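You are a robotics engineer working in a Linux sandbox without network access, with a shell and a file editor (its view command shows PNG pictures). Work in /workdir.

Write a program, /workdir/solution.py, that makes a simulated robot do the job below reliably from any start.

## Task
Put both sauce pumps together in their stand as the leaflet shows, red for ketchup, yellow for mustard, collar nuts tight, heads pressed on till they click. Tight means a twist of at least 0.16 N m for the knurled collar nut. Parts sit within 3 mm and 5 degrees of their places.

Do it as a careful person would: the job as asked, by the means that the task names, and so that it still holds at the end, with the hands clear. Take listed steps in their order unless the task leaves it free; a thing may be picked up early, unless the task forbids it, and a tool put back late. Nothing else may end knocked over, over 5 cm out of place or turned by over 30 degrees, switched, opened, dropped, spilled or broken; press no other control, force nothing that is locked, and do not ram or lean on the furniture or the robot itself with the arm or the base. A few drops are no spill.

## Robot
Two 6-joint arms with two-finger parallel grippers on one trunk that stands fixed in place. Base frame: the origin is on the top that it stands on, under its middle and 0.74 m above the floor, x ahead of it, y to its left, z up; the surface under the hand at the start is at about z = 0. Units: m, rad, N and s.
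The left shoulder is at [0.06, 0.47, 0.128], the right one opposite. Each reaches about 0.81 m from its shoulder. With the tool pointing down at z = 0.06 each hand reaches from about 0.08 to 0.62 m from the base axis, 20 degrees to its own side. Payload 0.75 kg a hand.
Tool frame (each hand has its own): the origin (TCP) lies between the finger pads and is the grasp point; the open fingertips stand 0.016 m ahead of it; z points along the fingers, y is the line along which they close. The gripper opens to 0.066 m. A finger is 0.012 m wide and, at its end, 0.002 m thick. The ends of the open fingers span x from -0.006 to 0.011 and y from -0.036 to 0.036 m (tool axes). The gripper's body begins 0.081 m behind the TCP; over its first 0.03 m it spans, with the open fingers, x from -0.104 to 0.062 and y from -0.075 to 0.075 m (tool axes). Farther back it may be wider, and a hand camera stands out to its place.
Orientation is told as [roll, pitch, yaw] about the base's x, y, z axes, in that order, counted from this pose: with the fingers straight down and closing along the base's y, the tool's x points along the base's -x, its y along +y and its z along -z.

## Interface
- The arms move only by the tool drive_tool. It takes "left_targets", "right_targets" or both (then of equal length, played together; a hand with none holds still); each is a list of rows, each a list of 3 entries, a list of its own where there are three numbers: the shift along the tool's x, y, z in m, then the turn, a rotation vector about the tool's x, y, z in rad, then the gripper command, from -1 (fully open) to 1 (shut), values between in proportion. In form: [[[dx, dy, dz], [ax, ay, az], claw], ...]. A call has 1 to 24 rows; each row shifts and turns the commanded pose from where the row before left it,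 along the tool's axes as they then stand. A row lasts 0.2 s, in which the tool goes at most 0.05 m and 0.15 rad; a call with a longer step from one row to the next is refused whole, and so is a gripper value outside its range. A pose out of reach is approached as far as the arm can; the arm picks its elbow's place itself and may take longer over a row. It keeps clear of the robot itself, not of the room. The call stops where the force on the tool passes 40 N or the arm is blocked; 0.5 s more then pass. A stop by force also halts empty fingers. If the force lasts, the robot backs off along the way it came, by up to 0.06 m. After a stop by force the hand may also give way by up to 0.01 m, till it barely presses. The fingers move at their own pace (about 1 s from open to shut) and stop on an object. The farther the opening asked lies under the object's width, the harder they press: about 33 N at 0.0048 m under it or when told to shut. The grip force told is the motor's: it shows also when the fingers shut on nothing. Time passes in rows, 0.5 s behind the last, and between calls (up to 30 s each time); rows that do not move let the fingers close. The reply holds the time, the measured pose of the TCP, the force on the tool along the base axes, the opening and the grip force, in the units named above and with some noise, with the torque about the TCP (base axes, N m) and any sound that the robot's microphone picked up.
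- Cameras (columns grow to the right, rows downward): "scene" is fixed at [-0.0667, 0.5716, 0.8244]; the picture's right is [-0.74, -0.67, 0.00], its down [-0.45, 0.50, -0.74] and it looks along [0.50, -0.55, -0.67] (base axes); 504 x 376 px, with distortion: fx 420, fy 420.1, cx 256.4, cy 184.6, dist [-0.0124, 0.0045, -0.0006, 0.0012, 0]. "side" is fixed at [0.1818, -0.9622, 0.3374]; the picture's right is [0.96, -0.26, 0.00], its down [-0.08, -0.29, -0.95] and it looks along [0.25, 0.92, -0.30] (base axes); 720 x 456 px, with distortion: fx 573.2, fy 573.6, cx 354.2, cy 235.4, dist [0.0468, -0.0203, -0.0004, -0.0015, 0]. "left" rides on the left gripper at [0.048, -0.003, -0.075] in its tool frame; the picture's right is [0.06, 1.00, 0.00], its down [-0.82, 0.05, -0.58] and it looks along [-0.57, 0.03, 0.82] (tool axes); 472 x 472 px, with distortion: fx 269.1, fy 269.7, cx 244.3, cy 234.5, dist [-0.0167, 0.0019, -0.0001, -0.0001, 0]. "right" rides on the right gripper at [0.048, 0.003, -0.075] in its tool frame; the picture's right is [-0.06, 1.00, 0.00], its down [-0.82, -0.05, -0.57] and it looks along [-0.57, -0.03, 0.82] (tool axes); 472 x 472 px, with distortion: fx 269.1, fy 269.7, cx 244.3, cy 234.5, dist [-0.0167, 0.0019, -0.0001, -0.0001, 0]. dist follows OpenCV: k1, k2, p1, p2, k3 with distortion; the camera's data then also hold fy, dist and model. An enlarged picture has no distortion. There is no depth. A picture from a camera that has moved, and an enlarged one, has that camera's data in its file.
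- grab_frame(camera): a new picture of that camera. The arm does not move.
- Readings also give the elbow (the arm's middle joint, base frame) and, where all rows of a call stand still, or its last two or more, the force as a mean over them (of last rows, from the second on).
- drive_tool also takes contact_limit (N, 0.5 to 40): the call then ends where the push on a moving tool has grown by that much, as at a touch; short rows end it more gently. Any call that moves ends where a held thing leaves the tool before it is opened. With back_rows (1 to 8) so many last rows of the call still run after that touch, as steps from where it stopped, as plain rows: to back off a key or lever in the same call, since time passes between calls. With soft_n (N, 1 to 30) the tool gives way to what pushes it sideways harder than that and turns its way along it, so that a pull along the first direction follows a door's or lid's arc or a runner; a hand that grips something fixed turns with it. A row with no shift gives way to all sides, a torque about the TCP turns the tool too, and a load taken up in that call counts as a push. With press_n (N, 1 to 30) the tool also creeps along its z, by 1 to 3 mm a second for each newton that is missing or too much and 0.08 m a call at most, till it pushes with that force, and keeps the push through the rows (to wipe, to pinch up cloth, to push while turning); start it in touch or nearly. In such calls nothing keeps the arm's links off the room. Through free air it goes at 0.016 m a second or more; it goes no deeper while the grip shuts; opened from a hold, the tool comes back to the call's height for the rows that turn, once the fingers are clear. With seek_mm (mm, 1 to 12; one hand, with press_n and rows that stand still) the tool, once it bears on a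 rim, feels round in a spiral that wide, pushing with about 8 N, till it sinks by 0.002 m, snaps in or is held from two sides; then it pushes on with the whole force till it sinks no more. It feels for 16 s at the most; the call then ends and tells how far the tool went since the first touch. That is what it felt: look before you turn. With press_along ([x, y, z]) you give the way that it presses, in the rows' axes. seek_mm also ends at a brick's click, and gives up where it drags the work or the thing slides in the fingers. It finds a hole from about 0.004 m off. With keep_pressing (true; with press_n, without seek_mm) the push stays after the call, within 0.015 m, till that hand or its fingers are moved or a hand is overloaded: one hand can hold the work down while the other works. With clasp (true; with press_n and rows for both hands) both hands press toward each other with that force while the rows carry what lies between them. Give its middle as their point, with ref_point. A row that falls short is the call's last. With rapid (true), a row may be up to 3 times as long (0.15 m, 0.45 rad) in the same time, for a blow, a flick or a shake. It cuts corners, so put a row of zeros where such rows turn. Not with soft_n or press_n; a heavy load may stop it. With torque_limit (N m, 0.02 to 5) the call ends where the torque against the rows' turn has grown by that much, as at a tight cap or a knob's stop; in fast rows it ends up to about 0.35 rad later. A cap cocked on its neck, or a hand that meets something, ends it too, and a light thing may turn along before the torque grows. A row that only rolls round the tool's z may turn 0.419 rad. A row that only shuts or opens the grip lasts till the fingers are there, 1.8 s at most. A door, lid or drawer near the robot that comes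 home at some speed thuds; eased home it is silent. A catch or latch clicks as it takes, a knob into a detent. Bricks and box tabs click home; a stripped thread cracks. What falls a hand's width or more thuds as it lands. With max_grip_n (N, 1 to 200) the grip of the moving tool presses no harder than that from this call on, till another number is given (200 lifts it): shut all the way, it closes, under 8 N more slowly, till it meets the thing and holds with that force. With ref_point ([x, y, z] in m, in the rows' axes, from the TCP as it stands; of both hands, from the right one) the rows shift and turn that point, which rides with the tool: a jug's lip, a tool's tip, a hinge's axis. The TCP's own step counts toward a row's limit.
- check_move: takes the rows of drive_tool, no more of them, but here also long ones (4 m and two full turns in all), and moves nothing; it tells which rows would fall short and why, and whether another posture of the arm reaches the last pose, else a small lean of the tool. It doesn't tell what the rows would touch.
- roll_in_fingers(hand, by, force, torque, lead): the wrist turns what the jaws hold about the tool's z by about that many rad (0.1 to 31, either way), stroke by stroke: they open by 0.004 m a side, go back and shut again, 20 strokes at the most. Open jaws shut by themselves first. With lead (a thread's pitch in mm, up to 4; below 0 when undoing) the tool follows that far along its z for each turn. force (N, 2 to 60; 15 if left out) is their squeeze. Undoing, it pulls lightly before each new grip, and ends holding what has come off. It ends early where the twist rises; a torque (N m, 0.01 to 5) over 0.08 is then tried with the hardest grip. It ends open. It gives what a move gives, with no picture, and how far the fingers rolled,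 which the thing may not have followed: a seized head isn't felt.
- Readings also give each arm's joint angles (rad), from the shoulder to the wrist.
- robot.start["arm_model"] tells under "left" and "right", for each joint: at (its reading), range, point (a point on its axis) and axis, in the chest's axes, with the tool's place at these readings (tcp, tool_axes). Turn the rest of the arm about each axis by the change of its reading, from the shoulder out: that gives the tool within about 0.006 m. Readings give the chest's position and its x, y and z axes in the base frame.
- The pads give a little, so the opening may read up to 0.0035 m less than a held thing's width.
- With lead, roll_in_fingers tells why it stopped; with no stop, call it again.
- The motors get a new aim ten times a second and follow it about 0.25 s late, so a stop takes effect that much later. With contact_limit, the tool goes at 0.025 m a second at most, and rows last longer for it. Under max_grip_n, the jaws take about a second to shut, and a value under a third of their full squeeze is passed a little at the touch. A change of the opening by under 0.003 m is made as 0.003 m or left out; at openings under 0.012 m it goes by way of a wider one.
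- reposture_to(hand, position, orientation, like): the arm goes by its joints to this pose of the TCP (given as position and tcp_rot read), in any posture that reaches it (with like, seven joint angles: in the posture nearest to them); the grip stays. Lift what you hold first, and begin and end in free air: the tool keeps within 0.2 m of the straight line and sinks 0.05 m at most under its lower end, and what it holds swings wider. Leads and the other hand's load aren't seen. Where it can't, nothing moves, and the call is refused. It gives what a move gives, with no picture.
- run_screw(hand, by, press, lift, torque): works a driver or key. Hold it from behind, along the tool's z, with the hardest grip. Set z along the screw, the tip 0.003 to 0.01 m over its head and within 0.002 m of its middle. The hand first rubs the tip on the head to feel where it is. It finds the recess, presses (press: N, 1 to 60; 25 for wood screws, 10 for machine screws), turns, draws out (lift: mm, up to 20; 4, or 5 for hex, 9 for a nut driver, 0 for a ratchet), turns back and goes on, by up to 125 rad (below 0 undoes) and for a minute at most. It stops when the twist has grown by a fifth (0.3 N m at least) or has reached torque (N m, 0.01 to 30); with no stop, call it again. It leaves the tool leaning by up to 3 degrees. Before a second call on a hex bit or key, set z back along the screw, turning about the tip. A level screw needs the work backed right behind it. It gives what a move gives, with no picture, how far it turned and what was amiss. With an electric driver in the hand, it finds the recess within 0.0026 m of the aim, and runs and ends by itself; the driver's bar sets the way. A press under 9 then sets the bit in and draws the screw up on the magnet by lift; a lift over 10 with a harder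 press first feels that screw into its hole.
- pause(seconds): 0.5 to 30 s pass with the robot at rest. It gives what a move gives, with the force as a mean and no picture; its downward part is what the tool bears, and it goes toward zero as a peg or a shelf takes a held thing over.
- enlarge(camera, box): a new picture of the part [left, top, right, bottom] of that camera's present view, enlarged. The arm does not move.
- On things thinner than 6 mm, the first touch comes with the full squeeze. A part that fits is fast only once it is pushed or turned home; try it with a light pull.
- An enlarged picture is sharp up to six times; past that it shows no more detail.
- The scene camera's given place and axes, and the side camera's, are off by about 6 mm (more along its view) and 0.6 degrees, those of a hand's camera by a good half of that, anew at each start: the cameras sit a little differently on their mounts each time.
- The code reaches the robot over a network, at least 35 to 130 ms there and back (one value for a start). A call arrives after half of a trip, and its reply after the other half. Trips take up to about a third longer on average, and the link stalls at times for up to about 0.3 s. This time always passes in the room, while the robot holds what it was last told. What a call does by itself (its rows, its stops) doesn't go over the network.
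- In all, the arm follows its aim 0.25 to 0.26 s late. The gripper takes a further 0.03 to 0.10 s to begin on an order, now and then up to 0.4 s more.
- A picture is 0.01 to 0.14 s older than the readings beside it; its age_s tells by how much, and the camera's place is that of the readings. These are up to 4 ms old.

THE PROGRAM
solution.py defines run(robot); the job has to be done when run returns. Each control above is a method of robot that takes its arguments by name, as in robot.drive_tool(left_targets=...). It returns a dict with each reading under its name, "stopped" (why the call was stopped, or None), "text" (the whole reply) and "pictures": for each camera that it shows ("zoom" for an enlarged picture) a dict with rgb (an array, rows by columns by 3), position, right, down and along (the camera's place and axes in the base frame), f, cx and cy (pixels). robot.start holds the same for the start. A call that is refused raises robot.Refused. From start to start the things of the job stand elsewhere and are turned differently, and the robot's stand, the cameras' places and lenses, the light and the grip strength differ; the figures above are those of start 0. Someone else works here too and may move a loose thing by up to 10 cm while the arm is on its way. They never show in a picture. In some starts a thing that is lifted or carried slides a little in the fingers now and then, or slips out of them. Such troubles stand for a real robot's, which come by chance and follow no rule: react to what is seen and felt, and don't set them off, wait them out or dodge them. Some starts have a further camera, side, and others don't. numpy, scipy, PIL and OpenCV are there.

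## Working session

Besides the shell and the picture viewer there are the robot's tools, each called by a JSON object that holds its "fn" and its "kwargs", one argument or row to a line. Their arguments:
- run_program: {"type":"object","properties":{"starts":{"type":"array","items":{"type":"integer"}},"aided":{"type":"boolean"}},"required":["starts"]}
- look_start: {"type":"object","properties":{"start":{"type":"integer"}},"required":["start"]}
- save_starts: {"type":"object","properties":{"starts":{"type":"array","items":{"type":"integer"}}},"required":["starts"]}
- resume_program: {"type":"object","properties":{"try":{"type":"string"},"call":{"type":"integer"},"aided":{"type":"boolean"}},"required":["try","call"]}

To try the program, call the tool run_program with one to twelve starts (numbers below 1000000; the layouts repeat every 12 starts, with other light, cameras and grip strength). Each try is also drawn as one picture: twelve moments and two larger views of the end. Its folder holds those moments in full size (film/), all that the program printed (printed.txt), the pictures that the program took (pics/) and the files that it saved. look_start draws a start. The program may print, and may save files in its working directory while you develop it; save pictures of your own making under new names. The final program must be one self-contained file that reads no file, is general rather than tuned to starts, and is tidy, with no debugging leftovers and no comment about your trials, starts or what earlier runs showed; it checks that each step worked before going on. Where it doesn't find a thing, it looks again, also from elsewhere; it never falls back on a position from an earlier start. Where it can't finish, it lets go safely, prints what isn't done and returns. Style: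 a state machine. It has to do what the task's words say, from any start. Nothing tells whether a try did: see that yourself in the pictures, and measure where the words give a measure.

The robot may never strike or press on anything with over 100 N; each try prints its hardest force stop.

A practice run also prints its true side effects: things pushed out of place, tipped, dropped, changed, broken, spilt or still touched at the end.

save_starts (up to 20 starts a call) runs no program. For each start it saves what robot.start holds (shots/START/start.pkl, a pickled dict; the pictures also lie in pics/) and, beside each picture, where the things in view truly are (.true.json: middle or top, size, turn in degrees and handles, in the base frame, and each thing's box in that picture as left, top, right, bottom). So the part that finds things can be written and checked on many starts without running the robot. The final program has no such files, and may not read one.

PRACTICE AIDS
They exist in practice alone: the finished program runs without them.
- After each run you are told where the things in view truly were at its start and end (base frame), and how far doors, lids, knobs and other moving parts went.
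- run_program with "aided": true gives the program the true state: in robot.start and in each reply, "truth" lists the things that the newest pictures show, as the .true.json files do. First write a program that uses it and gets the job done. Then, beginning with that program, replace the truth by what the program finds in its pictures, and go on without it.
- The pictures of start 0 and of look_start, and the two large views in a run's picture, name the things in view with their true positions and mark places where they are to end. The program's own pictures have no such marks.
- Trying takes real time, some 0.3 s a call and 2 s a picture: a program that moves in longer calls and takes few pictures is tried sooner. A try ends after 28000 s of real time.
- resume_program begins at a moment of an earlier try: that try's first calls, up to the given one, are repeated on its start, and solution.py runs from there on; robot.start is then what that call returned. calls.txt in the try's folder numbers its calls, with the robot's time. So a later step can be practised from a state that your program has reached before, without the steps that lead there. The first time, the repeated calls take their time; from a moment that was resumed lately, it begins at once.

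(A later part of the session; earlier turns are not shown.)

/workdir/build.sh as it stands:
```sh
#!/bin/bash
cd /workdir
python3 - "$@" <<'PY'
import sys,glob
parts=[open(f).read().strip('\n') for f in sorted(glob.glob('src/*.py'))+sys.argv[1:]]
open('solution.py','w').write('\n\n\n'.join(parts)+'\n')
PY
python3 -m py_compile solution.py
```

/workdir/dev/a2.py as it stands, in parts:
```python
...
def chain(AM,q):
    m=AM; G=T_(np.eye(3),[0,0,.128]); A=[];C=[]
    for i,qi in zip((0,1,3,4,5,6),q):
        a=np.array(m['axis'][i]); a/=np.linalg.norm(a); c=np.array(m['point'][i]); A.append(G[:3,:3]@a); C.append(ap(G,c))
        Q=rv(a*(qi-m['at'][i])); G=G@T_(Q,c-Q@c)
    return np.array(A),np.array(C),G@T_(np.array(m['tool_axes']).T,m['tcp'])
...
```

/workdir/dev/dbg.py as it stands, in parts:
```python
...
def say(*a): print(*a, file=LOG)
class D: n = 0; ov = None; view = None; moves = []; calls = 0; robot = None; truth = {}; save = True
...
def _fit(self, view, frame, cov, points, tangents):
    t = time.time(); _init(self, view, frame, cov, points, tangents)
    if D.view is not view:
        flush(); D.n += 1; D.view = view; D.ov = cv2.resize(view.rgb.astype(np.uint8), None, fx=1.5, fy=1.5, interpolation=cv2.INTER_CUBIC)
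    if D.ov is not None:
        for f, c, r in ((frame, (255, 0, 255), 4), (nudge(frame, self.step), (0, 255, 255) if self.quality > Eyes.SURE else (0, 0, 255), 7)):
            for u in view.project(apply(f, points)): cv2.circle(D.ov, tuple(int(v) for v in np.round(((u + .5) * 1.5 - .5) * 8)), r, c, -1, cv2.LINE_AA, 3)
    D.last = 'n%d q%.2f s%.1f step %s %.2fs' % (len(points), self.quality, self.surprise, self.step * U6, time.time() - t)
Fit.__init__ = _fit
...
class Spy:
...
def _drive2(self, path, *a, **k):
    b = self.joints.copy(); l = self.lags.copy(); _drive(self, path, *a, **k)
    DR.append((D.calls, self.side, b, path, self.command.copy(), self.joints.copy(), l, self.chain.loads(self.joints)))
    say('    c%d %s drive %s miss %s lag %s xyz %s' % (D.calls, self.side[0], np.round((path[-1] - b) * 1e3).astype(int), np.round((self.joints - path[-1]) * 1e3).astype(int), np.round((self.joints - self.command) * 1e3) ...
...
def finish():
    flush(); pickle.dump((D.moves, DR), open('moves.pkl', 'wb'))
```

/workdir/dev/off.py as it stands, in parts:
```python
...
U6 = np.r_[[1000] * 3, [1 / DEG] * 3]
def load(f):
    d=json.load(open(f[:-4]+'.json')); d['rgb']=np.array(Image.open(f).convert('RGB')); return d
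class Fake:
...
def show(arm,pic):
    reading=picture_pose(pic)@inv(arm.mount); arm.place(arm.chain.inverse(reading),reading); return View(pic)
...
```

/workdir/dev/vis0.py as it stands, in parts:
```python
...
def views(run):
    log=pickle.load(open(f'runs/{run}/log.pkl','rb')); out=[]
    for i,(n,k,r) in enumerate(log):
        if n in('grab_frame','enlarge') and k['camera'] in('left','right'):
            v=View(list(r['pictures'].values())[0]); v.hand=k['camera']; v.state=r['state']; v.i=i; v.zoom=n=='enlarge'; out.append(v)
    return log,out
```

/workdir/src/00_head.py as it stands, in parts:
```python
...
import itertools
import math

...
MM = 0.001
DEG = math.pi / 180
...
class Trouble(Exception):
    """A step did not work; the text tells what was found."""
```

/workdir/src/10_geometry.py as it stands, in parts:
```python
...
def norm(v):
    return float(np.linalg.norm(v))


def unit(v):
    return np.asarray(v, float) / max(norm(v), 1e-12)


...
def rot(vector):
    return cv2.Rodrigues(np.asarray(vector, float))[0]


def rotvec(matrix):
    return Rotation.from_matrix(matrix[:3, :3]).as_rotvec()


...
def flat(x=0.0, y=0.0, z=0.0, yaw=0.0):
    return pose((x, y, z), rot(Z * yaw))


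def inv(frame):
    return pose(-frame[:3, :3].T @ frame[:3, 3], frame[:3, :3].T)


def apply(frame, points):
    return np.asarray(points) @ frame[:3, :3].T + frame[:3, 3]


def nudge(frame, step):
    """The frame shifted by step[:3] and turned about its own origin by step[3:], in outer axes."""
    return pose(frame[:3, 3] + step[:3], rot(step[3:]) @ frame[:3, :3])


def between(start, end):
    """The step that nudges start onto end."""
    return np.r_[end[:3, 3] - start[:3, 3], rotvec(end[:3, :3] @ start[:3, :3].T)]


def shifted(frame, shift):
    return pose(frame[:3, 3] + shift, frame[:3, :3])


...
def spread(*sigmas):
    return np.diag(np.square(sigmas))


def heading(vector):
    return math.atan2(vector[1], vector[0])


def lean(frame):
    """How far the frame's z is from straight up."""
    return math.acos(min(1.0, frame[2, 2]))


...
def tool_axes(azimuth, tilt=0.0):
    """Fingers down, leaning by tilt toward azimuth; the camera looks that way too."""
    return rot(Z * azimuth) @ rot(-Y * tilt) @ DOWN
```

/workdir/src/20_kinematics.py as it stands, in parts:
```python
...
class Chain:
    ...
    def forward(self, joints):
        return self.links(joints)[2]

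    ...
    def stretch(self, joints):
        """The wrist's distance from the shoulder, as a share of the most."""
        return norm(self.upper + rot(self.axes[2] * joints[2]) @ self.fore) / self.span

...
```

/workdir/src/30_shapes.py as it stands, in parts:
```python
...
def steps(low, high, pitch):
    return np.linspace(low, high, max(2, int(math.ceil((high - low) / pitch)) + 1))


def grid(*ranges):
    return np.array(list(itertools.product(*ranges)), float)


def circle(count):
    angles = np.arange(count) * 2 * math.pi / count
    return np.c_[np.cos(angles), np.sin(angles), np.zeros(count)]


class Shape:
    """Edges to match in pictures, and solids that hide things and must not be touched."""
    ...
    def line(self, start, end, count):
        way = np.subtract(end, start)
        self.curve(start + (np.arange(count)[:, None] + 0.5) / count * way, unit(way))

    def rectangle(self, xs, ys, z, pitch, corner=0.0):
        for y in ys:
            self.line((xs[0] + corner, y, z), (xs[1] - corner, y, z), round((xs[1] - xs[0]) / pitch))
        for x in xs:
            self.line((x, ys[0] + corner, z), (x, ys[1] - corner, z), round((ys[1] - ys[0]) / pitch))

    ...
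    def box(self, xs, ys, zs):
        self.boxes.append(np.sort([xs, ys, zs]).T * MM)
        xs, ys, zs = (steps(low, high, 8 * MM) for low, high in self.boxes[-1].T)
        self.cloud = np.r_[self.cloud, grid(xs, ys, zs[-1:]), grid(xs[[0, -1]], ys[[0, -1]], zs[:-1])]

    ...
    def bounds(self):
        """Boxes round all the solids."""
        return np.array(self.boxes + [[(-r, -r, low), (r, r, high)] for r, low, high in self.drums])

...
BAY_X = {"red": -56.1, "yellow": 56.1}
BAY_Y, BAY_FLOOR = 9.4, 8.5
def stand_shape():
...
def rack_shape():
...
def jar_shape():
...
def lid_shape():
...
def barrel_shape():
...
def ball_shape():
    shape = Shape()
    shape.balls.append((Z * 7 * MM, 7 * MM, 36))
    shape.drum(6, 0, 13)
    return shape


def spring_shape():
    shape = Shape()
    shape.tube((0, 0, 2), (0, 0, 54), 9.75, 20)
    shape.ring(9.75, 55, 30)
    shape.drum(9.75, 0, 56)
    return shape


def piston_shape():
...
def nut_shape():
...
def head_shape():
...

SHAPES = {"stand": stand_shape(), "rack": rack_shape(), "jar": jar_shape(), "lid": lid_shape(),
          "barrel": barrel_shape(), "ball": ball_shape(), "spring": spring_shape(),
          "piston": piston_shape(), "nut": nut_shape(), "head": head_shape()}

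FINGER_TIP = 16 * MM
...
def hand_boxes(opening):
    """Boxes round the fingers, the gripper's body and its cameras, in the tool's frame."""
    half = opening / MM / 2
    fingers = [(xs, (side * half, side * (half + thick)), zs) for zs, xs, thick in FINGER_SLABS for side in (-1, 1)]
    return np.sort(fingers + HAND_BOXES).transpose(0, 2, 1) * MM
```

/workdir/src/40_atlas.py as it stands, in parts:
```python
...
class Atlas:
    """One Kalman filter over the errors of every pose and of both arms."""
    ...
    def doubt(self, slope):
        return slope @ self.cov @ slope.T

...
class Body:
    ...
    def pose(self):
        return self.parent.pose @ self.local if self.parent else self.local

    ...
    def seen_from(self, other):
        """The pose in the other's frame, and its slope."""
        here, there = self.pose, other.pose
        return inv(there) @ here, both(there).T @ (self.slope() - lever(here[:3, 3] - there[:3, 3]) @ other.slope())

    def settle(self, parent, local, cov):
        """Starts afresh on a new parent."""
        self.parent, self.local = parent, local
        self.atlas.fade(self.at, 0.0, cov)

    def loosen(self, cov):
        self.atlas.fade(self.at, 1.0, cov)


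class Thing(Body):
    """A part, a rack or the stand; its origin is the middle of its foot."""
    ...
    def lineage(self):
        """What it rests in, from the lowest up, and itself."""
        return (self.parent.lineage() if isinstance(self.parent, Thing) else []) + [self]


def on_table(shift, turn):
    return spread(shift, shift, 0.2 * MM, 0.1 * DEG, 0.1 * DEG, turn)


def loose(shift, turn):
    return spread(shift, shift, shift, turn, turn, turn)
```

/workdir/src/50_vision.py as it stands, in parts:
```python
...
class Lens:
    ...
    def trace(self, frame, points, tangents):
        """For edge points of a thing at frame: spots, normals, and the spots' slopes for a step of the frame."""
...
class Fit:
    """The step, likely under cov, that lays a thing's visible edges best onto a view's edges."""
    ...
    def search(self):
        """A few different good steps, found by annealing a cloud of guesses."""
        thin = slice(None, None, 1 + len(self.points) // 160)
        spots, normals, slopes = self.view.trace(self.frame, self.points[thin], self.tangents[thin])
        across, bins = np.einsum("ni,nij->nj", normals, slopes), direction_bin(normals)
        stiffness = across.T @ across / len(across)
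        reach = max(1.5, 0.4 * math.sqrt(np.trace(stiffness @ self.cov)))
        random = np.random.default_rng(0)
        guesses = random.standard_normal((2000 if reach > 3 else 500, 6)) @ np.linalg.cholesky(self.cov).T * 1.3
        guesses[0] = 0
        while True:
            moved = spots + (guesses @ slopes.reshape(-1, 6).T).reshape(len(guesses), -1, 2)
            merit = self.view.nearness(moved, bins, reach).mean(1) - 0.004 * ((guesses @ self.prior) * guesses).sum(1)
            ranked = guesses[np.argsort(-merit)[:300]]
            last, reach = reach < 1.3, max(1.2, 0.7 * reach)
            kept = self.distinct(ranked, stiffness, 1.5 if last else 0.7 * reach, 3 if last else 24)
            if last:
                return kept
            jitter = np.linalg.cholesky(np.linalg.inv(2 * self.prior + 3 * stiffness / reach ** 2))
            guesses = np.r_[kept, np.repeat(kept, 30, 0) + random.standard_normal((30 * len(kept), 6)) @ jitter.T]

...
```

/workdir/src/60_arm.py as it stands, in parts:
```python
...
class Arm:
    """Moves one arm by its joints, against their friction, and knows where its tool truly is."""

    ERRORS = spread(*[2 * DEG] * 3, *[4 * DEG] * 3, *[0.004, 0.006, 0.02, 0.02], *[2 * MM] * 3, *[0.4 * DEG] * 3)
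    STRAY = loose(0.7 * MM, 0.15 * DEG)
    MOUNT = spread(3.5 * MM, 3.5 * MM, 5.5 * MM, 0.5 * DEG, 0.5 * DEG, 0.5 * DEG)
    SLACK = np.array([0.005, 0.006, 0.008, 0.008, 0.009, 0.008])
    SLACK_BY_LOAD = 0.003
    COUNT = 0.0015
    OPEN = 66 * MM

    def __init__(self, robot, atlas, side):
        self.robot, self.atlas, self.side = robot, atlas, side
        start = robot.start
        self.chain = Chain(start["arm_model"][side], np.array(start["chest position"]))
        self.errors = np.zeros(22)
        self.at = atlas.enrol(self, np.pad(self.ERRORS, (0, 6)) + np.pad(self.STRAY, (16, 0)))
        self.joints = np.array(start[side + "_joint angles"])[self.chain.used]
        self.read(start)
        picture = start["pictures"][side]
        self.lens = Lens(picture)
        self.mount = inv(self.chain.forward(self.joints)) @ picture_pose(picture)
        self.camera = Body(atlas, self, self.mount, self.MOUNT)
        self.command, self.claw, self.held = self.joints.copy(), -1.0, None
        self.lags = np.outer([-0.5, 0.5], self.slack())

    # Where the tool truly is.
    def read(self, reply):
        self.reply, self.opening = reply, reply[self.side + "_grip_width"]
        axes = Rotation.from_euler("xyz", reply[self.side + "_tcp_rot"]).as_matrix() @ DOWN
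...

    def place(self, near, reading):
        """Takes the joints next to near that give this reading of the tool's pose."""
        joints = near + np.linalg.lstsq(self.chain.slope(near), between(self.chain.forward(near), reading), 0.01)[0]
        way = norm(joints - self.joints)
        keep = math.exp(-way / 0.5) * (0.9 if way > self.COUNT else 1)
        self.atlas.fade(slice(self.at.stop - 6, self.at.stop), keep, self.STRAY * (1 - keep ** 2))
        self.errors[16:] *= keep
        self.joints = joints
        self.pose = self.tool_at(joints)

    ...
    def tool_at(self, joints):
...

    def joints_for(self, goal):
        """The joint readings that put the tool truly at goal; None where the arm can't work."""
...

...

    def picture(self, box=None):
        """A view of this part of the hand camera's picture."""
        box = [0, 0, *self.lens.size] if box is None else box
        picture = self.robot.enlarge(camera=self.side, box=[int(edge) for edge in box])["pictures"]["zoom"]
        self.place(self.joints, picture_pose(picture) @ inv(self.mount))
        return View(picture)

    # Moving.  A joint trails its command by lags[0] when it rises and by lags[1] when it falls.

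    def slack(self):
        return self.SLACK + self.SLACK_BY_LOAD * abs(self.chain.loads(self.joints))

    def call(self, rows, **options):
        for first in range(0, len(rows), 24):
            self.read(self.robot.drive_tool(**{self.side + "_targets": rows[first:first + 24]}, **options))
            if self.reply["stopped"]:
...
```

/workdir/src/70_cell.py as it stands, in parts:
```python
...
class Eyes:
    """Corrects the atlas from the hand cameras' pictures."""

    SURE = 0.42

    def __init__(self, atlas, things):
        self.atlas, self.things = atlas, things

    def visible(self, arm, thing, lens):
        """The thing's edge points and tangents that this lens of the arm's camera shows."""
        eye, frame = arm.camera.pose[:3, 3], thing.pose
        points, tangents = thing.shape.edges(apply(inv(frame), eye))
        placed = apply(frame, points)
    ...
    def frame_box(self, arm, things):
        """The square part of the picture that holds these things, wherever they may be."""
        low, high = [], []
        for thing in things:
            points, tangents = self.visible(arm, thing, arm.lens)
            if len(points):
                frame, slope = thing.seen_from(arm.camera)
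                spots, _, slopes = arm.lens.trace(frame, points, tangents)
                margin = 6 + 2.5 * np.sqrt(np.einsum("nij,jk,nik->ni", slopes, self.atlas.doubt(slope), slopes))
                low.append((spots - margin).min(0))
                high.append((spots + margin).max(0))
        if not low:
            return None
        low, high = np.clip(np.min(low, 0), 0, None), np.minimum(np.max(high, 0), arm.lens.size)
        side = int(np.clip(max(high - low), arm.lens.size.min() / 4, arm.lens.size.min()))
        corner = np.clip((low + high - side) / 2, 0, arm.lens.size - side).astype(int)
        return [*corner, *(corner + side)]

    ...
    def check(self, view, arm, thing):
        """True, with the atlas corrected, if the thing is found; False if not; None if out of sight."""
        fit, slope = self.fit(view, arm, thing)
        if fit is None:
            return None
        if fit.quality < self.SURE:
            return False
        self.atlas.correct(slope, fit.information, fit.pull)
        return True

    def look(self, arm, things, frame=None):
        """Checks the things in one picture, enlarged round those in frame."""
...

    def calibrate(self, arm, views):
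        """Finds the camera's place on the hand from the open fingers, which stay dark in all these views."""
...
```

View /workdir/v/a.png

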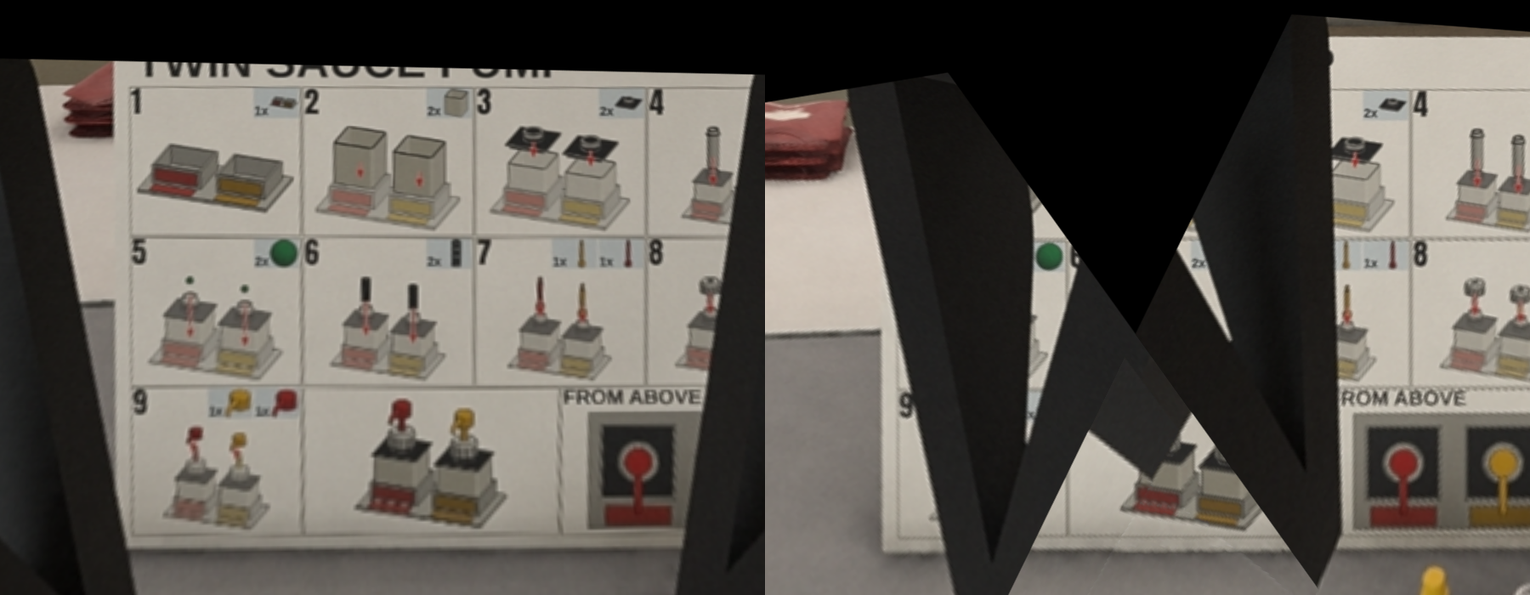

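```bash
cd /workdir
python3 - <<'E'
p='/workdir/src/30_shapes.py'
s=open(p).read()
s=s.replace('''SHAPES = {"stand": stand_shape(), "rack": rack_shape(), "jar": jar_shape(), "lid": lid_shape(),
          "barrel": barrel_shape(), "ball": ball_shape(), "spring": spring_shape(),
          "piston": piston_shape(), "nut": nut_shape(), "head": head_shape()}
''','''def leaflet_shape():
    shape, board = Shape(), pose(axes=rot(X * 60 * DEG))
    shape.rectangle((-212, 212), (7.6, 308), 0, 9)
    for up in (103.5, 190.6, 278):
        shape.line((-203, up, 0), (203, up, 0), 36)
    for x in (-101.4, 0, 101.4):
        shape.line((x, 103.5, 0), (x, 278, 0), 16)
    shape.points, shape.tangents = apply(board, shape.points), apply(board, shape.tangents)
    shape.box((-212, 212), (0, 170), (0, 4))
    shape.cloud = np.r_[shape.cloud[::5], apply(board, grid(steps(-216, 216, 14), steps(0, 312, 14), [4]) * MM)]
    return shape


SHAPES = {"stand": stand_shape(), "rack": rack_shape(), "jar": jar_shape(), "lid": lid_shape(),
          "barrel": barrel_shape(), "ball": ball_shape(), "spring": spring_shape(),
          "piston": piston_shape(), "nut": nut_shape(), "head": head_shape(), "leaflet": leaflet_shape()}
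''')
open(p,'w').write(s)

p='/workdir/src/60_arm.py'
s=open(p).read()
a=s.index('    # Moving.'); 
s=s[:a]+'''    # Moving.  A joint trails its command by its sag and by its friction, which acts against its way.

    def lag(self, joints):
        loads = self.chain.loads(joints)
        return self.slip + self.SAG * loads - self.way * (self.FRICTION + self.FRICTION_BY_LOAD * abs(loads))

    def call(self, rows, **options):
        for first in range(0, len(rows), 24):
            self.read(self.robot.drive_tool(**{self.side + "_targets": rows[first:first + 24]}, **options))
            if self.reply["stopped"]:
                self.anchor()
                raise Trouble(f"the {self.side} arm was stopped: {self.reply['stopped']}")

    def anchor(self):
        """After the robot has changed the command by itself: takes the command from the readings."""
        self.command = self.joints - self.lag(self.joints)

    def rows_to(self, command, pace):
        """Rows that take the command there along a line in the joints, easing in and out."""
        probes = [self.chain.forward(self.command + (command - self.command) * k / 8) for k in range(9)]
        hops = np.array([between(a, b) for a, b in zip(probes, probes[1:])])
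        count = math.ceil(12 * max(np.linalg.norm(hops[:, :3], axis=1).max() / pace,
                                   np.linalg.norm(hops[:, 3:], axis=1).max() / (3 * pace), 0.01))
        share = np.linspace(0, 1, count + 1)
        frames = [self.chain.forward(self.command + (command - self.command) * s) for s in share ** 2 * (3 - 2 * share)]
        self.command = command
        hops = [inv(a) @ b for a, b in zip(frames, frames[1:])]
        return [[hop[:3, 3].tolist(), rotvec(hop).tolist(), self.claw] for hop in hops]

    def still(self, count):
        return [[[0.0] * 3, [0.0] * 3, self.claw]] * count

    def drive(self, path, pace=0.02):
        """Moves through these joint readings, and learns from how far it then trails."""
        rows = []
        for last, joints in zip([self.joints] + path, path):
            self.way = np.clip(self.way + (joints - last) / 0.002, -1, 1)
            rows += self.rows_to(joints - self.lag(joints), pace)
        self.call(rows + self.still(1))
        self.slip += 0.7 * (self.joints - self.command - self.lag(self.joints))

    def line_to(self, goal, pitch=0.015):
        """Joint readings along the straight way to goal."""
        step = between(self.pose, goal)
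        count = max(1, math.ceil(norm(step[:3]) / pitch), math.ceil(norm(step[3:]) / 0.2))
        path = [self.joints_for(nudge(self.pose, step * (k + 1) / count)) for k in range(count)]
        if any(joints is None for joints in path):
            raise Trouble(f"the {self.side} arm can't reach there")
        return path

    def move(self, goal, within=3 * MM, tries=4, point=(0, 0, 0)):
        """Goes straight to goal and corrects till this point of the tool is that near sideways."""
        for attempt in range(tries + 1):
            miss, turn = apply(goal, point) - apply(self.pose, point), between(self.pose, goal)[3:]
            level, square = abs(miss[2]) < within + 0.7 * MM, norm(turn) < 0.3 * DEG + 5 * within
            if norm(miss[:2]) < within and level and square or attempt == tries:
                return norm(miss[:2])
            axes = self.pose[:3, :3] if square and norm(miss) < 4 * MM else goal[:3, :3]
            self.drive(self.line_to(pose(apply(goal, point) - axes @ point, axes)))

    def open_to(self, opening):
        self.claw = float(np.clip(1 - 2 * opening / self.OPEN, -1, 1))
        self.call(self.still(3))

    def shut(self, force):
        self.claw = 1.0
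        self.call(self.still(4), max_grip_n=force)
'''
s=s.replace('''    SLACK = np.array([0.005, 0.006, 0.008, 0.008, 0.009, 0.008])
    SLACK_BY_LOAD = 0.003
    COUNT = 0.0015
''','''    SAG = np.array([0, 0.0033, 0.0005, 0.003, 0.003, 0])
    FRICTION = np.array([0.0018, 0.003, 0.002, 0.002, 0.002, 0.0015])
    FRICTION_BY_LOAD = 0.0013
''')
s=s.replace('''        self.command, self.claw, self.held = self.joints.copy(), -1.0, None
        self.lags = np.outer([-0.5, 0.5], self.slack())
''','''        self.command, self.claw, self.held = self.joints.copy(), -1.0, None
        self.way, self.slip = np.zeros(6), -self.SAG * self.chain.loads(self.joints)
''')
s=s.replace("(0.9 if way > self.COUNT else 1)","(0.93 if way > 0.003 else 1)")
open(p,'w').write(s)

p='/workdir/src/70_cell.py'
s=open(p).read()
s=s.replace('''    SURE = 0.42
''','''    SURE = 0.5
''')
s=s.replace('''        frame, slope = thing.seen_from(arm.camera)
        return Fit(view, frame, self.atlas.doubt(slope), points, tangents), slope
''','''        frame, slope = thing.seen_from(arm.camera)
        fit = Fit(view, frame, self.atlas.doubt(slope), points, tangents)
        return (fit, slope) if len(points) > min(4 * fit.blur, 90) else (None, None)
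''')
s=s.replace("        if fit.quality < self.SURE:\n            return False","        if fit.quality < self.SURE + min(0.004 * fit.blur, 0.15) - (0.12 if thing.kind == \"spring\" else 0):\n            return False")
open(p,'w').write(s)
p='/workdir/src/50_vision.py'
s=open(p).read()
s=s.replace('''        reach = max(1.5, 0.4 * math.sqrt(np.trace(stiffness @ self.cov)))
''','''        self.blur = math.sqrt(np.trace(stiffness @ self.cov))
        reach = max(1.5, 0.4 * self.blur)
''')
open(p,'w').write(s)
p='/workdir/dev/dbg.py'
s=open(p).read()
s=s.replace("l = self.lags.copy()","l = self.slip.copy()").replace("'n%d q%.2f s%.1f step %s %.2fs' % (len(points), self.quality, self.surprise, self.step * U6, time.time() - t)","'n%d q%.2f b%.0f s%.1f %s' % (len(points), self.quality, self.blur, self.surprise, self.step * U6)")
open(p,'w').write(s)
E
cat > src/80_planner.py <<'E'
# ---------------------------------------------------------------- choosing grips and ways

class Handling(NamedTuple):
    """How one kind of part is held and set in (mm, N, degrees)."""
    tips: float
    width: float
    squeeze: float
    steepest: float
    top: float
    entry: float
    turns: int


HANDLING = {
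    "jar": Handling(tips=52, width=3, squeeze=30, steepest=30, top=80, entry=32.5, turns=4),
    "lid": Handling(tips=13, width=36, squeeze=20, steepest=30, top=27, entry=7, turns=4),
    "barrel": Handling(tips=94.5, width=28, squeeze=25, steepest=30, top=104, entry=90, turns=24),
    "ball": Handling(tips=1, width=14, squeeze=10, steepest=60, top=14, entry=0, turns=24),
    "spring": Handling(tips=38, width=19.5, squeeze=10, steepest=60, top=56, entry=35, turns=24),
    "piston": Handling(tips=58, width=11.6, squeeze=20, steepest=60, top=88, entry=25, turns=24),
    "nut": Handling(tips=7, width=46, squeeze=20, steepest=30, top=26, entry=85, turns=24),
    "head": Handling(tips=6, width=31.5, squeeze=25, steepest=30, top=24, entry=12, turns=1),
}
PAD = np.array([2, 0, 10]) * MM
POLE = np.concatenate([circle(16) * (0.055 if z < 0.09 else 0.03) + Z * z for z in steps(0, 0.6, 0.02)])


def grips(kind):
    """Tool poses in the part's frame, with their tilts."""
    handling = HANDLING[kind]
    if kind == "jar":
        holds = [(rot(Z * k * 90 * DEG) @ Y * 36 * MM, (k + flip) * 90 * DEG) for k in range(4) for flip in (0, 2)]
    else:
        holds = [(0 * Z, k * 15 * DEG) for k in range(24) if kind != "head" or 3 <= k % 12 <= 9]
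    for tilt in np.arange(0, handling.steepest + 1, 10) * DEG:
        height = 7 if kind == "ball" else handling.tips + 6 * math.cos(tilt) + 6 * math.sin(tilt)
        for point, azimuth in holds:
            axes = tool_axes(azimuth, tilt)
            yield pose(point + Z * height * MM - axes @ PAD, axes), tilt


def gap(points, boxes):
    """The least distance from these points to these boxes, up to 5 cm; below zero inside."""
    points = points[((points > boxes[:, 0].min(0) - 0.05) & (points < boxes[:, 1].max(0) + 0.05)).all(1)]
    return float((abs(points[:, None] - boxes.mean(1)) - (boxes[:, 1] - boxes[:, 0]) / 2).max(2).min(initial=0.05))


def corners(boxes):
    return np.concatenate([grid(*box.T) for box in boxes])


class Space:
    """What a hand, and the part that it carries, must keep clear of."""

    def __init__(self, things, opening, part=None, in_tool=None):
        self.cloud = np.concatenate([apply(thing.pose, thing.shape.cloud) for thing in things if thing is not part] + [POLE])
        self.bodies = [(np.eye(4), hand_boxes(opening))]
        if in_tool is not None:
            self.bodies.append((in_tool, part.shape.bounds()))
        self.corners = np.concatenate([apply(frame, corners(boxes)) for frame, boxes in self.bodies])

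    def gap(self, tool):
        table = apply(tool, self.corners)[:, 2].min()
        return min([table] + [gap(apply(inv(tool @ frame), self.cloud), boxes) for frame, boxes in self.bodies])

    def cost(self, arm, tool, rise):
        """How awkward it is to come straight down to this tool pose from so far above."""
        cost = 0.0
        for height in (rise, 0.0):
            joints = arm.joints_for(shifted(tool, Z * height))
            if joints is None:
                return math.inf
            cost += (max(0, arm.chain.stretch(joints) - 0.92) / 0.04) ** 2 + 0.1 * joints[5] ** 2 + 0.3 * joints[3] ** 2
        least = min(self.gap(shifted(tool, Z * height)) for height in steps(0, rise, 0.025))
        return cost + (max(0, 0.012 - least) / 0.005) ** 2 if least > 0.5 * MM else math.inf

    def passable(self, arm, start, end, ends):
        """Whether the line between these joints keeps clear, the more so the farther from the way's ends."""
        count = 2 + int(abs((end - start) * (0.6, 0.6, 0.45, 0.3, 0.3, 0.15)).sum() / 0.02)
        for share in sorted(np.linspace(0, 1, count), key=lambda s: abs(s - 0.5)):
            tool = arm.tool_at(start + (end - start) * share)
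            need = min([0.025] + [least + 0.3 * norm(between(tool, at) * (1, 1, 1, 0.1, 0.1, 0.1)) for at, least in ends])
            if self.gap(tool) < need:
                return False
        return True

    def route(self, arm, goal):
        """Joint readings that lead to goal clear of everything."""
        start, end = arm.joints, arm.joints_for(goal)
        if end is None:
            raise Trouble(f"the {arm.side} arm can't reach there")
        ends = [(at, self.gap(at) - 2 * MM) for at in (arm.pose, goal)]
        if self.passable(arm, start, end, ends):
            return [end]
        random = np.random.default_rng(0)

        def stops(near, leg):
            found = []
            for _ in range(150):
                lift, back, side = random.uniform(0, 1, 3) * (0.2, 0.25, 0.3) * random.uniform(0.2, 1)
                tool = arm.tool_at(near + ((start + end) / 2 - near) * random.uniform(0, 1) ** 2)
                inward = unit((arm.chain.shoulder - tool[:3, 3]) * (1, 1, 0))
                joints = arm.joints_for(shifted(tool, Z * lift + inward * back + np.cross(Z, inward) * side * random.uniform(-1, 1)))
                if joints is not None:
                    found.append(joints)
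            found.sort(key=lambda joints: norm(joints - start) + norm(joints - end))
            return list(itertools.islice((joints for joints in found if self.passable(arm, *leg(joints), ends)), 12))

        firsts = stops(start, lambda joints: (start, joints))
        for first in firsts:
            if self.passable(arm, first, end, ends):
                return [first, end]
        for first, second in itertools.product(firsts, stops(end, lambda joints: (joints, end))):
            if self.passable(arm, first, second, ends):
                return [first, second, end]
        raise Trouble(f"no clear way for the {arm.side} arm")


def wide(kind):
    """The opening with which the fingers go round a part."""
    return min(Arm.OPEN, (HANDLING[kind].width + 20) * MM)


def hover(kind):
    """How far above its grip the hand waits and looks."""
    return max(HANDLING[kind].top - HANDLING[kind].tips + 18, 35) * MM


def turned(goal, kind):
    """All poses of the part that count as being at goal."""
    return [goal @ flat(yaw=2 * math.pi * k / HANDLING[kind].turns) for k in range(HANDLING[kind].turns)]


def best_grip(things, arm, part, start, goal, entry):
    """Cost, grip at start and grip at goal for one arm to move the part; a ball may turn in between."""
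    kind = part.kind
    space, known = Space(things, wide(kind), part), {}

    def delivery(grip):
        costs = []
        for frame in turned(goal, kind):
            key = tuple(np.round(frame @ grip, 4).ravel())
            if key not in known:
                known[key] = space.cost(arm, frame @ grip, entry + 0.015)
            costs.append(known[key])
        return min(costs)

    def steep(tilt):
        return (tilt / (15 * DEG)) ** 2

    best = (math.inf, None, None)
    if kind == "ball":
        costs = [[(space.cost(arm, at @ grip, hover(kind)) + steep(tilt) / 4, grip) for grip, tilt in grips(kind)] for at in (start, goal)]
        (taking, first), (giving, second) = (min(options, key=lambda option: option[0]) for options in costs)
        return taking + giving, first, second
    for grip, tilt in grips(kind):
        if steep(tilt) < best[0]:
            cost = steep(tilt) + space.cost(arm, start @ grip, hover(kind))
            if cost < best[0]:
                best = min(best, (cost + delivery(grip), grip, grip), key=lambda option: option[0])
    return best
E
sed -i 's/^import math$/import math\nfrom typing import NamedTuple/' src/00_head.py
cat > dev/a7.py <<'E'
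from off import *
def truth(n):
    T={}
    for f in glob.glob(f'shots/{n}/pics/000_*.true.json'):
        for t in json.load(open(f))['things']: T[(t['name'],round(t['centre'][0],3),round(t['centre'][1],3))]=t
    return list(T.values())
KIND={'stand':'stand','jar':'jar','lid':'lid','barrel':'barrel','ball':'ball','spring':'spring','piston':'piston','nut':'nut','head':'head'}
SEAT=dict(jar=8.5,lid=81.5,barrel=18.5,ball=124,spring=87,piston=97,nut=98,head=175)
if __name__=='__main__':
  for n in range(12):
    atlas=Atlas(); arms=[Arm(Fake(n),atlas,s) for s in('left','right')]; things=[]
    for t in truth(n):
        k=t['name'].split()[-1]; c=t['centre']; z=dict(barrel=.005,spring=.005,piston=.005,ball=.015).get(k,0)
        things.append(Thing(atlas,k,t['name'],None,flat(c[0],c[1],z,t['yaw']*DEG)@flat(0,.0215*(k=='head')),loose(1e-3,1e-3)))
    stand=[t for t in things if t.kind=='stand'][0]; out=''
    for k in SEAT:
        for p in sorted([t for t in things if t.kind==k],key=lambda t:-t.pose[1,3]):
            col='red' if apply(inv(stand.pose),p.pose[:3,3])[0]<0 else 'yellow'
            goal=stand.pose@flat(BAY_X[col]*MM,BAY_Y*MM,SEAT[k]*MM); r=[]
            for a in arms:
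                c,g,g2=best_grip(things,a,p,p.pose,goal,HANDLING[k].entry*MM)
                if c<1e9: r.append('%s%d/%d'%(a.side[0],round(math.acos(-g2[2,2])/DEG),c))
            out+=' %s%s:'%(k[:3],col[0].upper())+(','.join(r) or '--')
            p.local=goal@flat(z=dict(ball=-.1,spring=-.05).get(k,0))
    print(n,out)
E
time python3 dev/a7.py
```

```text
0  jarR:l30/4,r10/1 jarY:r0/0 lidR:l30/5,r0/1 lidY:r0/1 barR:-- barY:r0/1 balR:l40/10,r0/5 balY:r0/3 sprR:l30/7 sprY:r0/1 pisR:l40/7,r50/13 pisY:r0/0 nutR:r30/8 nutY:r0/1 heaR:r30/6
1  jarR:r10/0 jarY:r0/0 lidR:r0/1 lidY:r0/1 barR:-- barY:r0/1 balR:l50/12,r0/4 balY:r0/3 sprR:l40/11,r60/25 sprY:r0/1 pisR:l50/12,r40/8 pisY:r0/0 nutR:r30/5 nutY:r0/1 heaR:r20/5
2  jarR:r0/0 jarY:r0/0 lidR:r0/1 lidY:r0/1 barR:-- barY:r0/1 balR:l50/9,r0/3 balY:r0/3 sprR:l40/10,r40/13 sprY:r0/1 pisR:l40/10,r30/4 pisY:r0/0 nutR:r30/6 nutY:r0/1 heaR:r0/1
3  jarR:l0/0,r30/4 jarY:r0/0 lidR:l0/1,r20/4 lidY:l30/10,r0/1 barR:l0/1 barY:r0/1 balR:l0/4,r10/7 balY:r0/4 sprR:l0/1,r50/20 sprY:r0/1 pisR:l0/0,r40/9 pisY:l50/15,r0/0 nutR:l0/1 nutY:r0/1 heaR:l0/1
4  jarR:l30/4,r0/0 jarY:r0/0 lidR:l30/8,r0/1 lidY:r0/1 barR:-- barY:r0/1 balR:l40/11,r0/4 balY:r0/3 sprR:l40/8,r40/15 sprY:r0/1 pisR:l40/7,r30/5 pisY:r0/0 nutR:r20/4 nutY:r0/1 heaR:r20/3
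5  jarR:l30/7,r0/0 jarY:r0/0 lidR:r0/1 lidY:r0/1 barR:-- barY:r0/1 balR:l40/9,r0/4 balY:r0/3 sprR:l40/10,r50/21 sprY:r0/1 pisR:l40/9,r30/6 pisY:r0/0 nutR:r20/4 nutY:r0/1 heaR:r0/1
6  jarR:l30/5,r0/0 jarY:r0/0 lidR:l30/8,r0/1 lidY:r0/1 barR:-- barY:r0/1 balR:l40/13,r0/3 balY:r0/3 sprR:l40/9,r30/5 sprY:r0/1 pisR:l40/8,r20/1 pisY:r0/0 nutR:r30/6 nutY:r0/1 heaR:r10/3
7  jarR:l30/4,r0/0 jarY:r0/0 lidR:l30/6,r0/1 lidY:r0/1 barR:-- barY:r0/1 balR:r0/3 balY:r0/3 sprR:l30/6,r30/5 sprY:r0/1 pisR:l30/6,r20/1 pisY:r0/0 nutR:r30/5 nutY:r0/1 heaR:r0/1
8  jarR:l30/5,r10/0 jarY:r0/0 lidR:l30/7,r0/1 lidY:r0/1 barR:-- barY:r0/1 balR:l40/9 balY:r0/4 sprR:l40/8,r50/18 sprY:r0/1 pisR:l40/7,r40/7 pisY:r0/0 nutR:r30/8 nutY:r0/1 heaR:r30/13
9  jarR:r0/0 jarY:r0/0 lidR:r0/1 lidY:r0/1 barR:-- barY:r0/1 balR:l50/11,r0/3 balY:r0/3 sprR:l50/15,r50/15 sprY:r0/1 pisR:l50/15,r30/6 pisY:r0/0 nutR:r30/9 nutY:r0/1 heaR:r10/2
10  jarR:l30/4,r10/0 jarY:r0/0 lidR:l30/6,r0/1 lidY:r0/1 barR:-- barY:r0/1 balR:r0/3 balY:r0/3 sprR:l30/6,r30/6 sprY:r0/1 pisR:l40/7,r20/1 pisY:r0/0 nutR:r30/6 nutY:r0/1 heaR:r20/3
11  jarR:l30/6,r10/1 jarY:r0/0 lidR:l30/5,r0/1 lidY:r0/1 barR:l30/7 barY:r0/1 balR:l30/7,r0/5 balY:r0/3 sprR:l30/6,r60/25 sprY:r0/1 pisR:l30/5,r40/10 pisY:r0/0 nutR:l30/7,r30/8 nutY:r0/1 heaR:r20/5
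real	0m45.284s
user	0m45.283s
sys	0m0.066s
```

```bash
cd /workdir && python3 - <<'E'
p='/workdir/src/60_arm.py'
s=open(p).read()
s=s.replace('''    def drive(self, path, pace=0.02):
        """Moves through these joint readings, and learns from how far it then trails."""''','''    def drive(self, path, pace=0.02, learn=0.7):
        """Moves through these joint readings, and learns from how far it then trails."""''')
s=s.replace("self.slip += 0.7 * (","self.slip += learn * (")
s=s.replace('''    def open_to(''','''    def lower(self, goal, strides, point=(0, 0, 0), give=4 * MM):
        """Goes down on goal's plumb line by these strides; stops where it stays behind by give.

        Returns the height of this point of the tool over its place at goal."""
        def offset():
            return apply(self.pose, point) - apply(goal, point)

        aim, trim = offset()[2], np.zeros(3)
        for stride in strides:
            before, aim = offset()[2], aim - stride
            self.drive(self.line_to(shifted(goal, Z * aim + trim)), pace=0.008, learn=0.0)
            if before - offset()[2] > 0.6 * stride:
                trim = np.clip(trim - offset() * (0.6, 0.6, 0), -3 * MM, 3 * MM)
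                aim += 0.5 * (offset()[2] - aim)
                trim[2] -= 0
            if offset()[2] - aim > give:
                break
        height = offset()[2]
        self.drive([self.joints], learn=0.0)
        return height

    def open_to(''')
s=s.replace('''                aim += 0.5 * (offset()[2] - aim)
                trim[2] -= 0
''','')
open(p,'w').write(s)
E
cat > dev/t4.py <<'E'
SEAT = dict(jar=('stand', BAY_FLOOR), lid=('jar', 73), barrel=('lid', -63), ball=('barrel', 5), spring=('barrel', 19), piston=('barrel', 75), nut=('lid', 17), head=('piston', 76))
class Job:
    def __init__(self, robot):
        self.robot, self.atlas, self.things = robot, Atlas(), []
        self.arms = {s: Arm(robot, self.atlas, s) for s in ('left', 'right')}
        self.eyes = Eyes(self.atlas, self.things); self.done = {}
    def add(self, *a): self.things.append(Thing(self.atlas, *a)); return self.things[-1]
    def space(self, arm): return Space(self.things, arm.opening, arm.held, arm.held and arm.held.local)
    def travel(self, arm, goal): arm.drive(self.space(arm).route(arm, goal), pace=0.04)
    def pick(self, arm, part, grip):
        h = HANDLING[part.kind]; say('PICK', part.name, arm.side, 'tilt', math.acos(-grip[2, 2]) / DEG)
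        arm.open_to(wide(part.kind))
        self.travel(arm, shifted(part.pose @ grip, Z * hover(part.kind)))
        self.eyes.look(arm, part.lineage(), [part])
        arm.move(shifted(part.pose @ grip, Z * (h.top - h.tips + 3) * MM), 1.5 * MM, 2, PAD)
        self.eyes.look(arm, part.lineage(), [part])
        say('miss', arm.move(part.pose @ grip, 1.2 * MM, 4, PAD))
        self.eyes.look(arm, part.lineage(), [part])
        arm.shut(h.squeeze); say('width', arm.opening * 1e3, arm.reply[arm.side + '_grip_force'])
        local = inv(arm.pose) @ part.pose; step = between(local, inv(grip)); say('off', step * U6)
        part.settle(arm, nudge(local, step * (0, 1, 0, 1, 0, 1)), spread(1 * MM, .5 * MM, 1 * MM, 2 * DEG, 2 * DEG, 2 * DEG)); arm.held = part
        arm.move(shifted(arm.pose, Z * 35 * MM), 5 * MM, 1)
        self.eyes.look(arm, [part]); say('inhand', between(inv(grip), part.local) * U6, 'width', arm.opening * 1e3)
    def place(self, arm, part, seat, local, depth):
        h = HANDLING[part.kind]; say('PLACE', part.name)
        space = Space(self.things, wide(part.kind), part)
        upright = lambda: seat.pose @ local if seat else local
        turn = min(turned(np.eye(4), part.kind), key=lambda t: space.cost(arm, upright() @ t @ inv(part.local), depth + .015))
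        goal = lambda: upright() @ turn @ inv(part.local)
        high = next(x for x in (.035, .025, .015) if arm.joints_for(shifted(goal(), Z * (depth + x))) is not None)
        self.travel(arm, shifted(goal(), Z * (depth + high)))
        part.loosen(loose(.5 * MM, 1 * DEG))
        watch = (seat.lineage() if seat else []) + [part]
        self.eyes.look(arm, watch)
        for i in range(4):
            m = arm.move(shifted(goal(), Z * (depth + 4 * MM)), .6 * MM, 4, part.local[:3, 3])
            self.eyes.look(arm, watch, watch[-2:])
            miss = (part.pose - upright())[:3, 3]; say('align', m * 1e3, miss * 1e3, 'lean', lean(part.pose) / DEG)
            if norm(miss[:2]) < .8 * MM: break
        return goal, turn
    def release(self, arm, part, seat):
        arm.open_to(min(wide(part.kind), arm.opening + 12 * MM))
        part.settle(seat, inv(seat.pose) @ part.pose if seat else part.pose, loose(1 * MM, 2 * DEG)); arm.held = None
        arm.move(shifted(arm.pose, Z * hover(part.kind)), 5 * MM, 1)
        self.eyes.look(arm, part.lineage()); say('released', part.local[:3, 3] * 1e3, lean(part.local) / DEG, heading(part.local[:3, 0]) / DEG)
        self.truth()
    def truth(self):
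        for t in D.truth:
            if np.hypot(t['centre'][0] - .385, t['centre'][1] + .144) < .09: say('   T', t['name'], np.array(t['centre']) * 1e3, t.get('yaw'), t.get('tilt'))
    def install(self, part, colour):
        arm = self.arms['right']; k = part.kind; h = HANDLING[k]
        seat = self.done[SEAT[k][0], colour]; local = flat(z=SEAT[k][1] * MM) if k != 'jar' else flat(BAY_X[colour] * MM, BAY_Y * MM, BAY_FLOOR * MM)
        depth = h.entry * MM; stop = dict(ball=106, spring=69).get(k)
        if stop: local = flat(z=stop * MM); depth = (104 - stop) * MM if k == 'spring' else 0
        if k == 'piston': depth = .029
        if k == 'nut': depth = (self.done['piston', colour].pose - seat.pose @ local)[2, 3] + .088
        if k == 'head': local = inv(seat.pose) @ pose(apply(seat.pose, local[:3, 3]), self.things[0].pose[:3, :3])
        cost, grip, grip2 = best_grip(self.things, arm, part, part.pose, seat.pose @ local, depth)
        self.pick(arm, part, grip)
        if k == 'ball': part.settle(arm, inv(grip2), loose(1 * MM, .1 * DEG))
        goal, turn = self.place(arm, part, seat, local, depth)
        if k != 'ball':
            left = (part.pose - seat.pose @ local)[2, 3]
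            strides = [.004] * 3; rest = left - .012 - .003
            if rest > .002: n = math.ceil(rest / .015); strides += [rest / n] * n
            if not stop: strides += [.003] * 7
            n0 = len(D.moves)
            say('height', arm.lower(goal(), strides, part.local[:3, 3]) * 1e3)
            for c, _, _, r in D.moves[n0:]: say('      F', c, r['right_position'], r['right_force'], [l for l in r['text'].split('\n') if not l.startswith(('left', 'right', 'chest', 't:'))])
            self.eyes.look(arm, seat.lineage() + [part], [seat, part]); say('inhand', between(inv(grip), part.local) * U6, 'at', (inv(seat.pose) @ part.pose)[:3, 3] * 1e3)
        self.done[k, colour] = part
        if k in ('nut', 'head'): return
        self.release(arm, part, seat)
        if stop: part.settle(seat, flat(z=SEAT[k][1] * MM), loose(.1 * MM, .1 * DEG))
        self.things[0].loosen(on_table(1 * MM, .5 * DEG) * np.array([1, 1, 0, 0, 0, 1]))
def run(robot):
    robot = Spy(robot)
    try: go(robot)
    finally: finish()
def go(robot):
    job = Job(robot); add = job.add; r = math.radians; c = on_table(2 * MM, 2 * DEG); P = {}
    stand = add('stand', 'stand', None, flat(.375, -.144, 0, r(-85)), c); job.done['stand', 'yellow'] = stand
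    add('leaflet', 'leaflet', None, flat(.5665, -.279, 0, r(-94.2)), c)
    add('jar', 'jar L', None, flat(.378, .032, 0, r(-84)), c); P['jar'] = add('jar', 'jar R', None, flat(.391, -.323, 0, r(-77)), c)
    add('lid', 'lid L', None, flat(.213, .03, 0, r(-100)), c); P['lid'] = add('lid', 'lid R', None, flat(.191, -.341, 0, r(-76)), c)
    add('nut', 'nut L', None, flat(.366, .139), c); P['nut'] = add('nut', 'nut R', None, flat(.365, -.489), c)
    for n, f in (('L', flat(.508, .196, 0, r(-85))), ('R', flat(.502, -.486, 0, r(91)))):
        rack = add('rack', 'rack ' + n, None, f @ flat(.066), c)
        for k, x, z in (('barrel', -66, 5), ('spring', -16, 5), ('piston', 30, 5), ('ball', 74, 15)): P[k] = add(k, k + ' ' + n, rack, flat(x * MM, 0, z * MM), loose(.5 * MM, 1 * DEG))
    arm = job.arms['right']; views = []
    for x, y, z, az, t in [(.38, -.25, .28, 0, 0), (.33, -.1, .26, 40, 0), (.25, -.35, .28, 120, 0), (.4, -.4, .28, -20, 0)]:
        arm.drive([arm.joints_for(pose((x, y, z), tool_axes(az * DEG, t * DEG)))], pace=.04)
        v = arm.picture(); views.append(v)
        for th in job.things: job.eyes.check(v, arm, th)
    say('calib', job.eyes.calibrate(arm, views), D.last)
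    for k in ('jar', 'lid', 'barrel'): job.install(P[k], 'yellow'); say('REAL', time.time() - T0)
T0 = time.time()
E
./build.sh dev/dbg.py dev/t4.py
```

```text
(no output)
```

{"fn": "run_program", "kwargs": {
  "starts": [0],
  "aided": true
}}

```text
start 0: the program ran to its end; ended at 127 s after 106 calls; force stops 0; side effects: none; picture: runs/011_start0/film.png
truly, at the start (base frame, m): pump stand middle [0.375, -0.144, 0.021], turned -85.0 degrees; sauce jar middle [0.378, 0.032, 0.04], turned -84.0 degrees; jar lid middle [0.213, 0.03, 0.014], turned -100.0 degrees; pump barrel middle [0.508, 0.196, 0.057], turned -85.0 degrees; valve ball middle [0.52, 0.056, 0.022], turned -85.0 degrees; pump spring middle [0.512, 0.146, 0.033], turned -85.0 degrees; red piston middle [0.516, 0.1, 0.049], turned -85.0 degrees; sauce jar middle [0.391, -0.323, 0.04], turned -77.0 degrees; jar lid middle [0.191, -0.341, 0.014], turned -76.0 degrees; pump barrel middle [0.502, -0.486, 0.057], turned -89.0 degrees; valve ball middle [0.498, -0.346, 0.022], turned -89.0 degrees; pump spring middle [0.501, -0.436, 0.033], turned -89.0 degrees; yellow piston middle [0.5, -0.39, 0.049], turned -89.0 degrees; knurled collar nut middle [0.366, 0.139, 0.013], turned -64.0 degrees; red pump head middle [0.2, 0.165, 0.012], turned -80.0 degrees; knurled collar nut middle [0.365, -0.489, 0.013], turned -108.0 degrees
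truly, at the end (base frame, m): pump stand middle [0.375, -0.144, 0.021], turned -85.0 degrees; sauce jar middle [0.378, 0.032, 0.04], turned -84.0 degrees; jar lid middle [0.213, 0.03, 0.014], turned -100.0 degrees; pump barrel middle [0.508, 0.196, 0.057], turned -85.0 degrees; valve ball middle [0.52, 0.056, 0.022], turned -85.0 degrees; pump spring middle [0.512, 0.146, 0.033], turned -85.0 degrees; red piston middle [0.516, 0.1, 0.049], turned -85.0 degrees; sauce jar middle [0.391, -0.198, 0.049], turned -85.0 degrees; jar lid middle [0.391, -0.198, 0.096], turned -85.0 degrees; pump barrel middle [0.392, -0.197, 0.071], turned -40.0 degrees; valve ball middle [0.498, -0.346, 0.022], turned -89.0 degrees; pump spring middle [0.501, -0.436, 0.033], turned -89.0 degrees; yellow piston middle [0.5, -0.39, 0.049], turned -89.0 degrees; knurled collar nut middle [0.366, 0.139, 0.013], turned -64.0 degrees; red pump head middle [0.2, 0.165, 0.012], turned -80.0 degrees; knurled collar nut middle [0.365, -0.489, 0.013], turned -108.0 degrees
```

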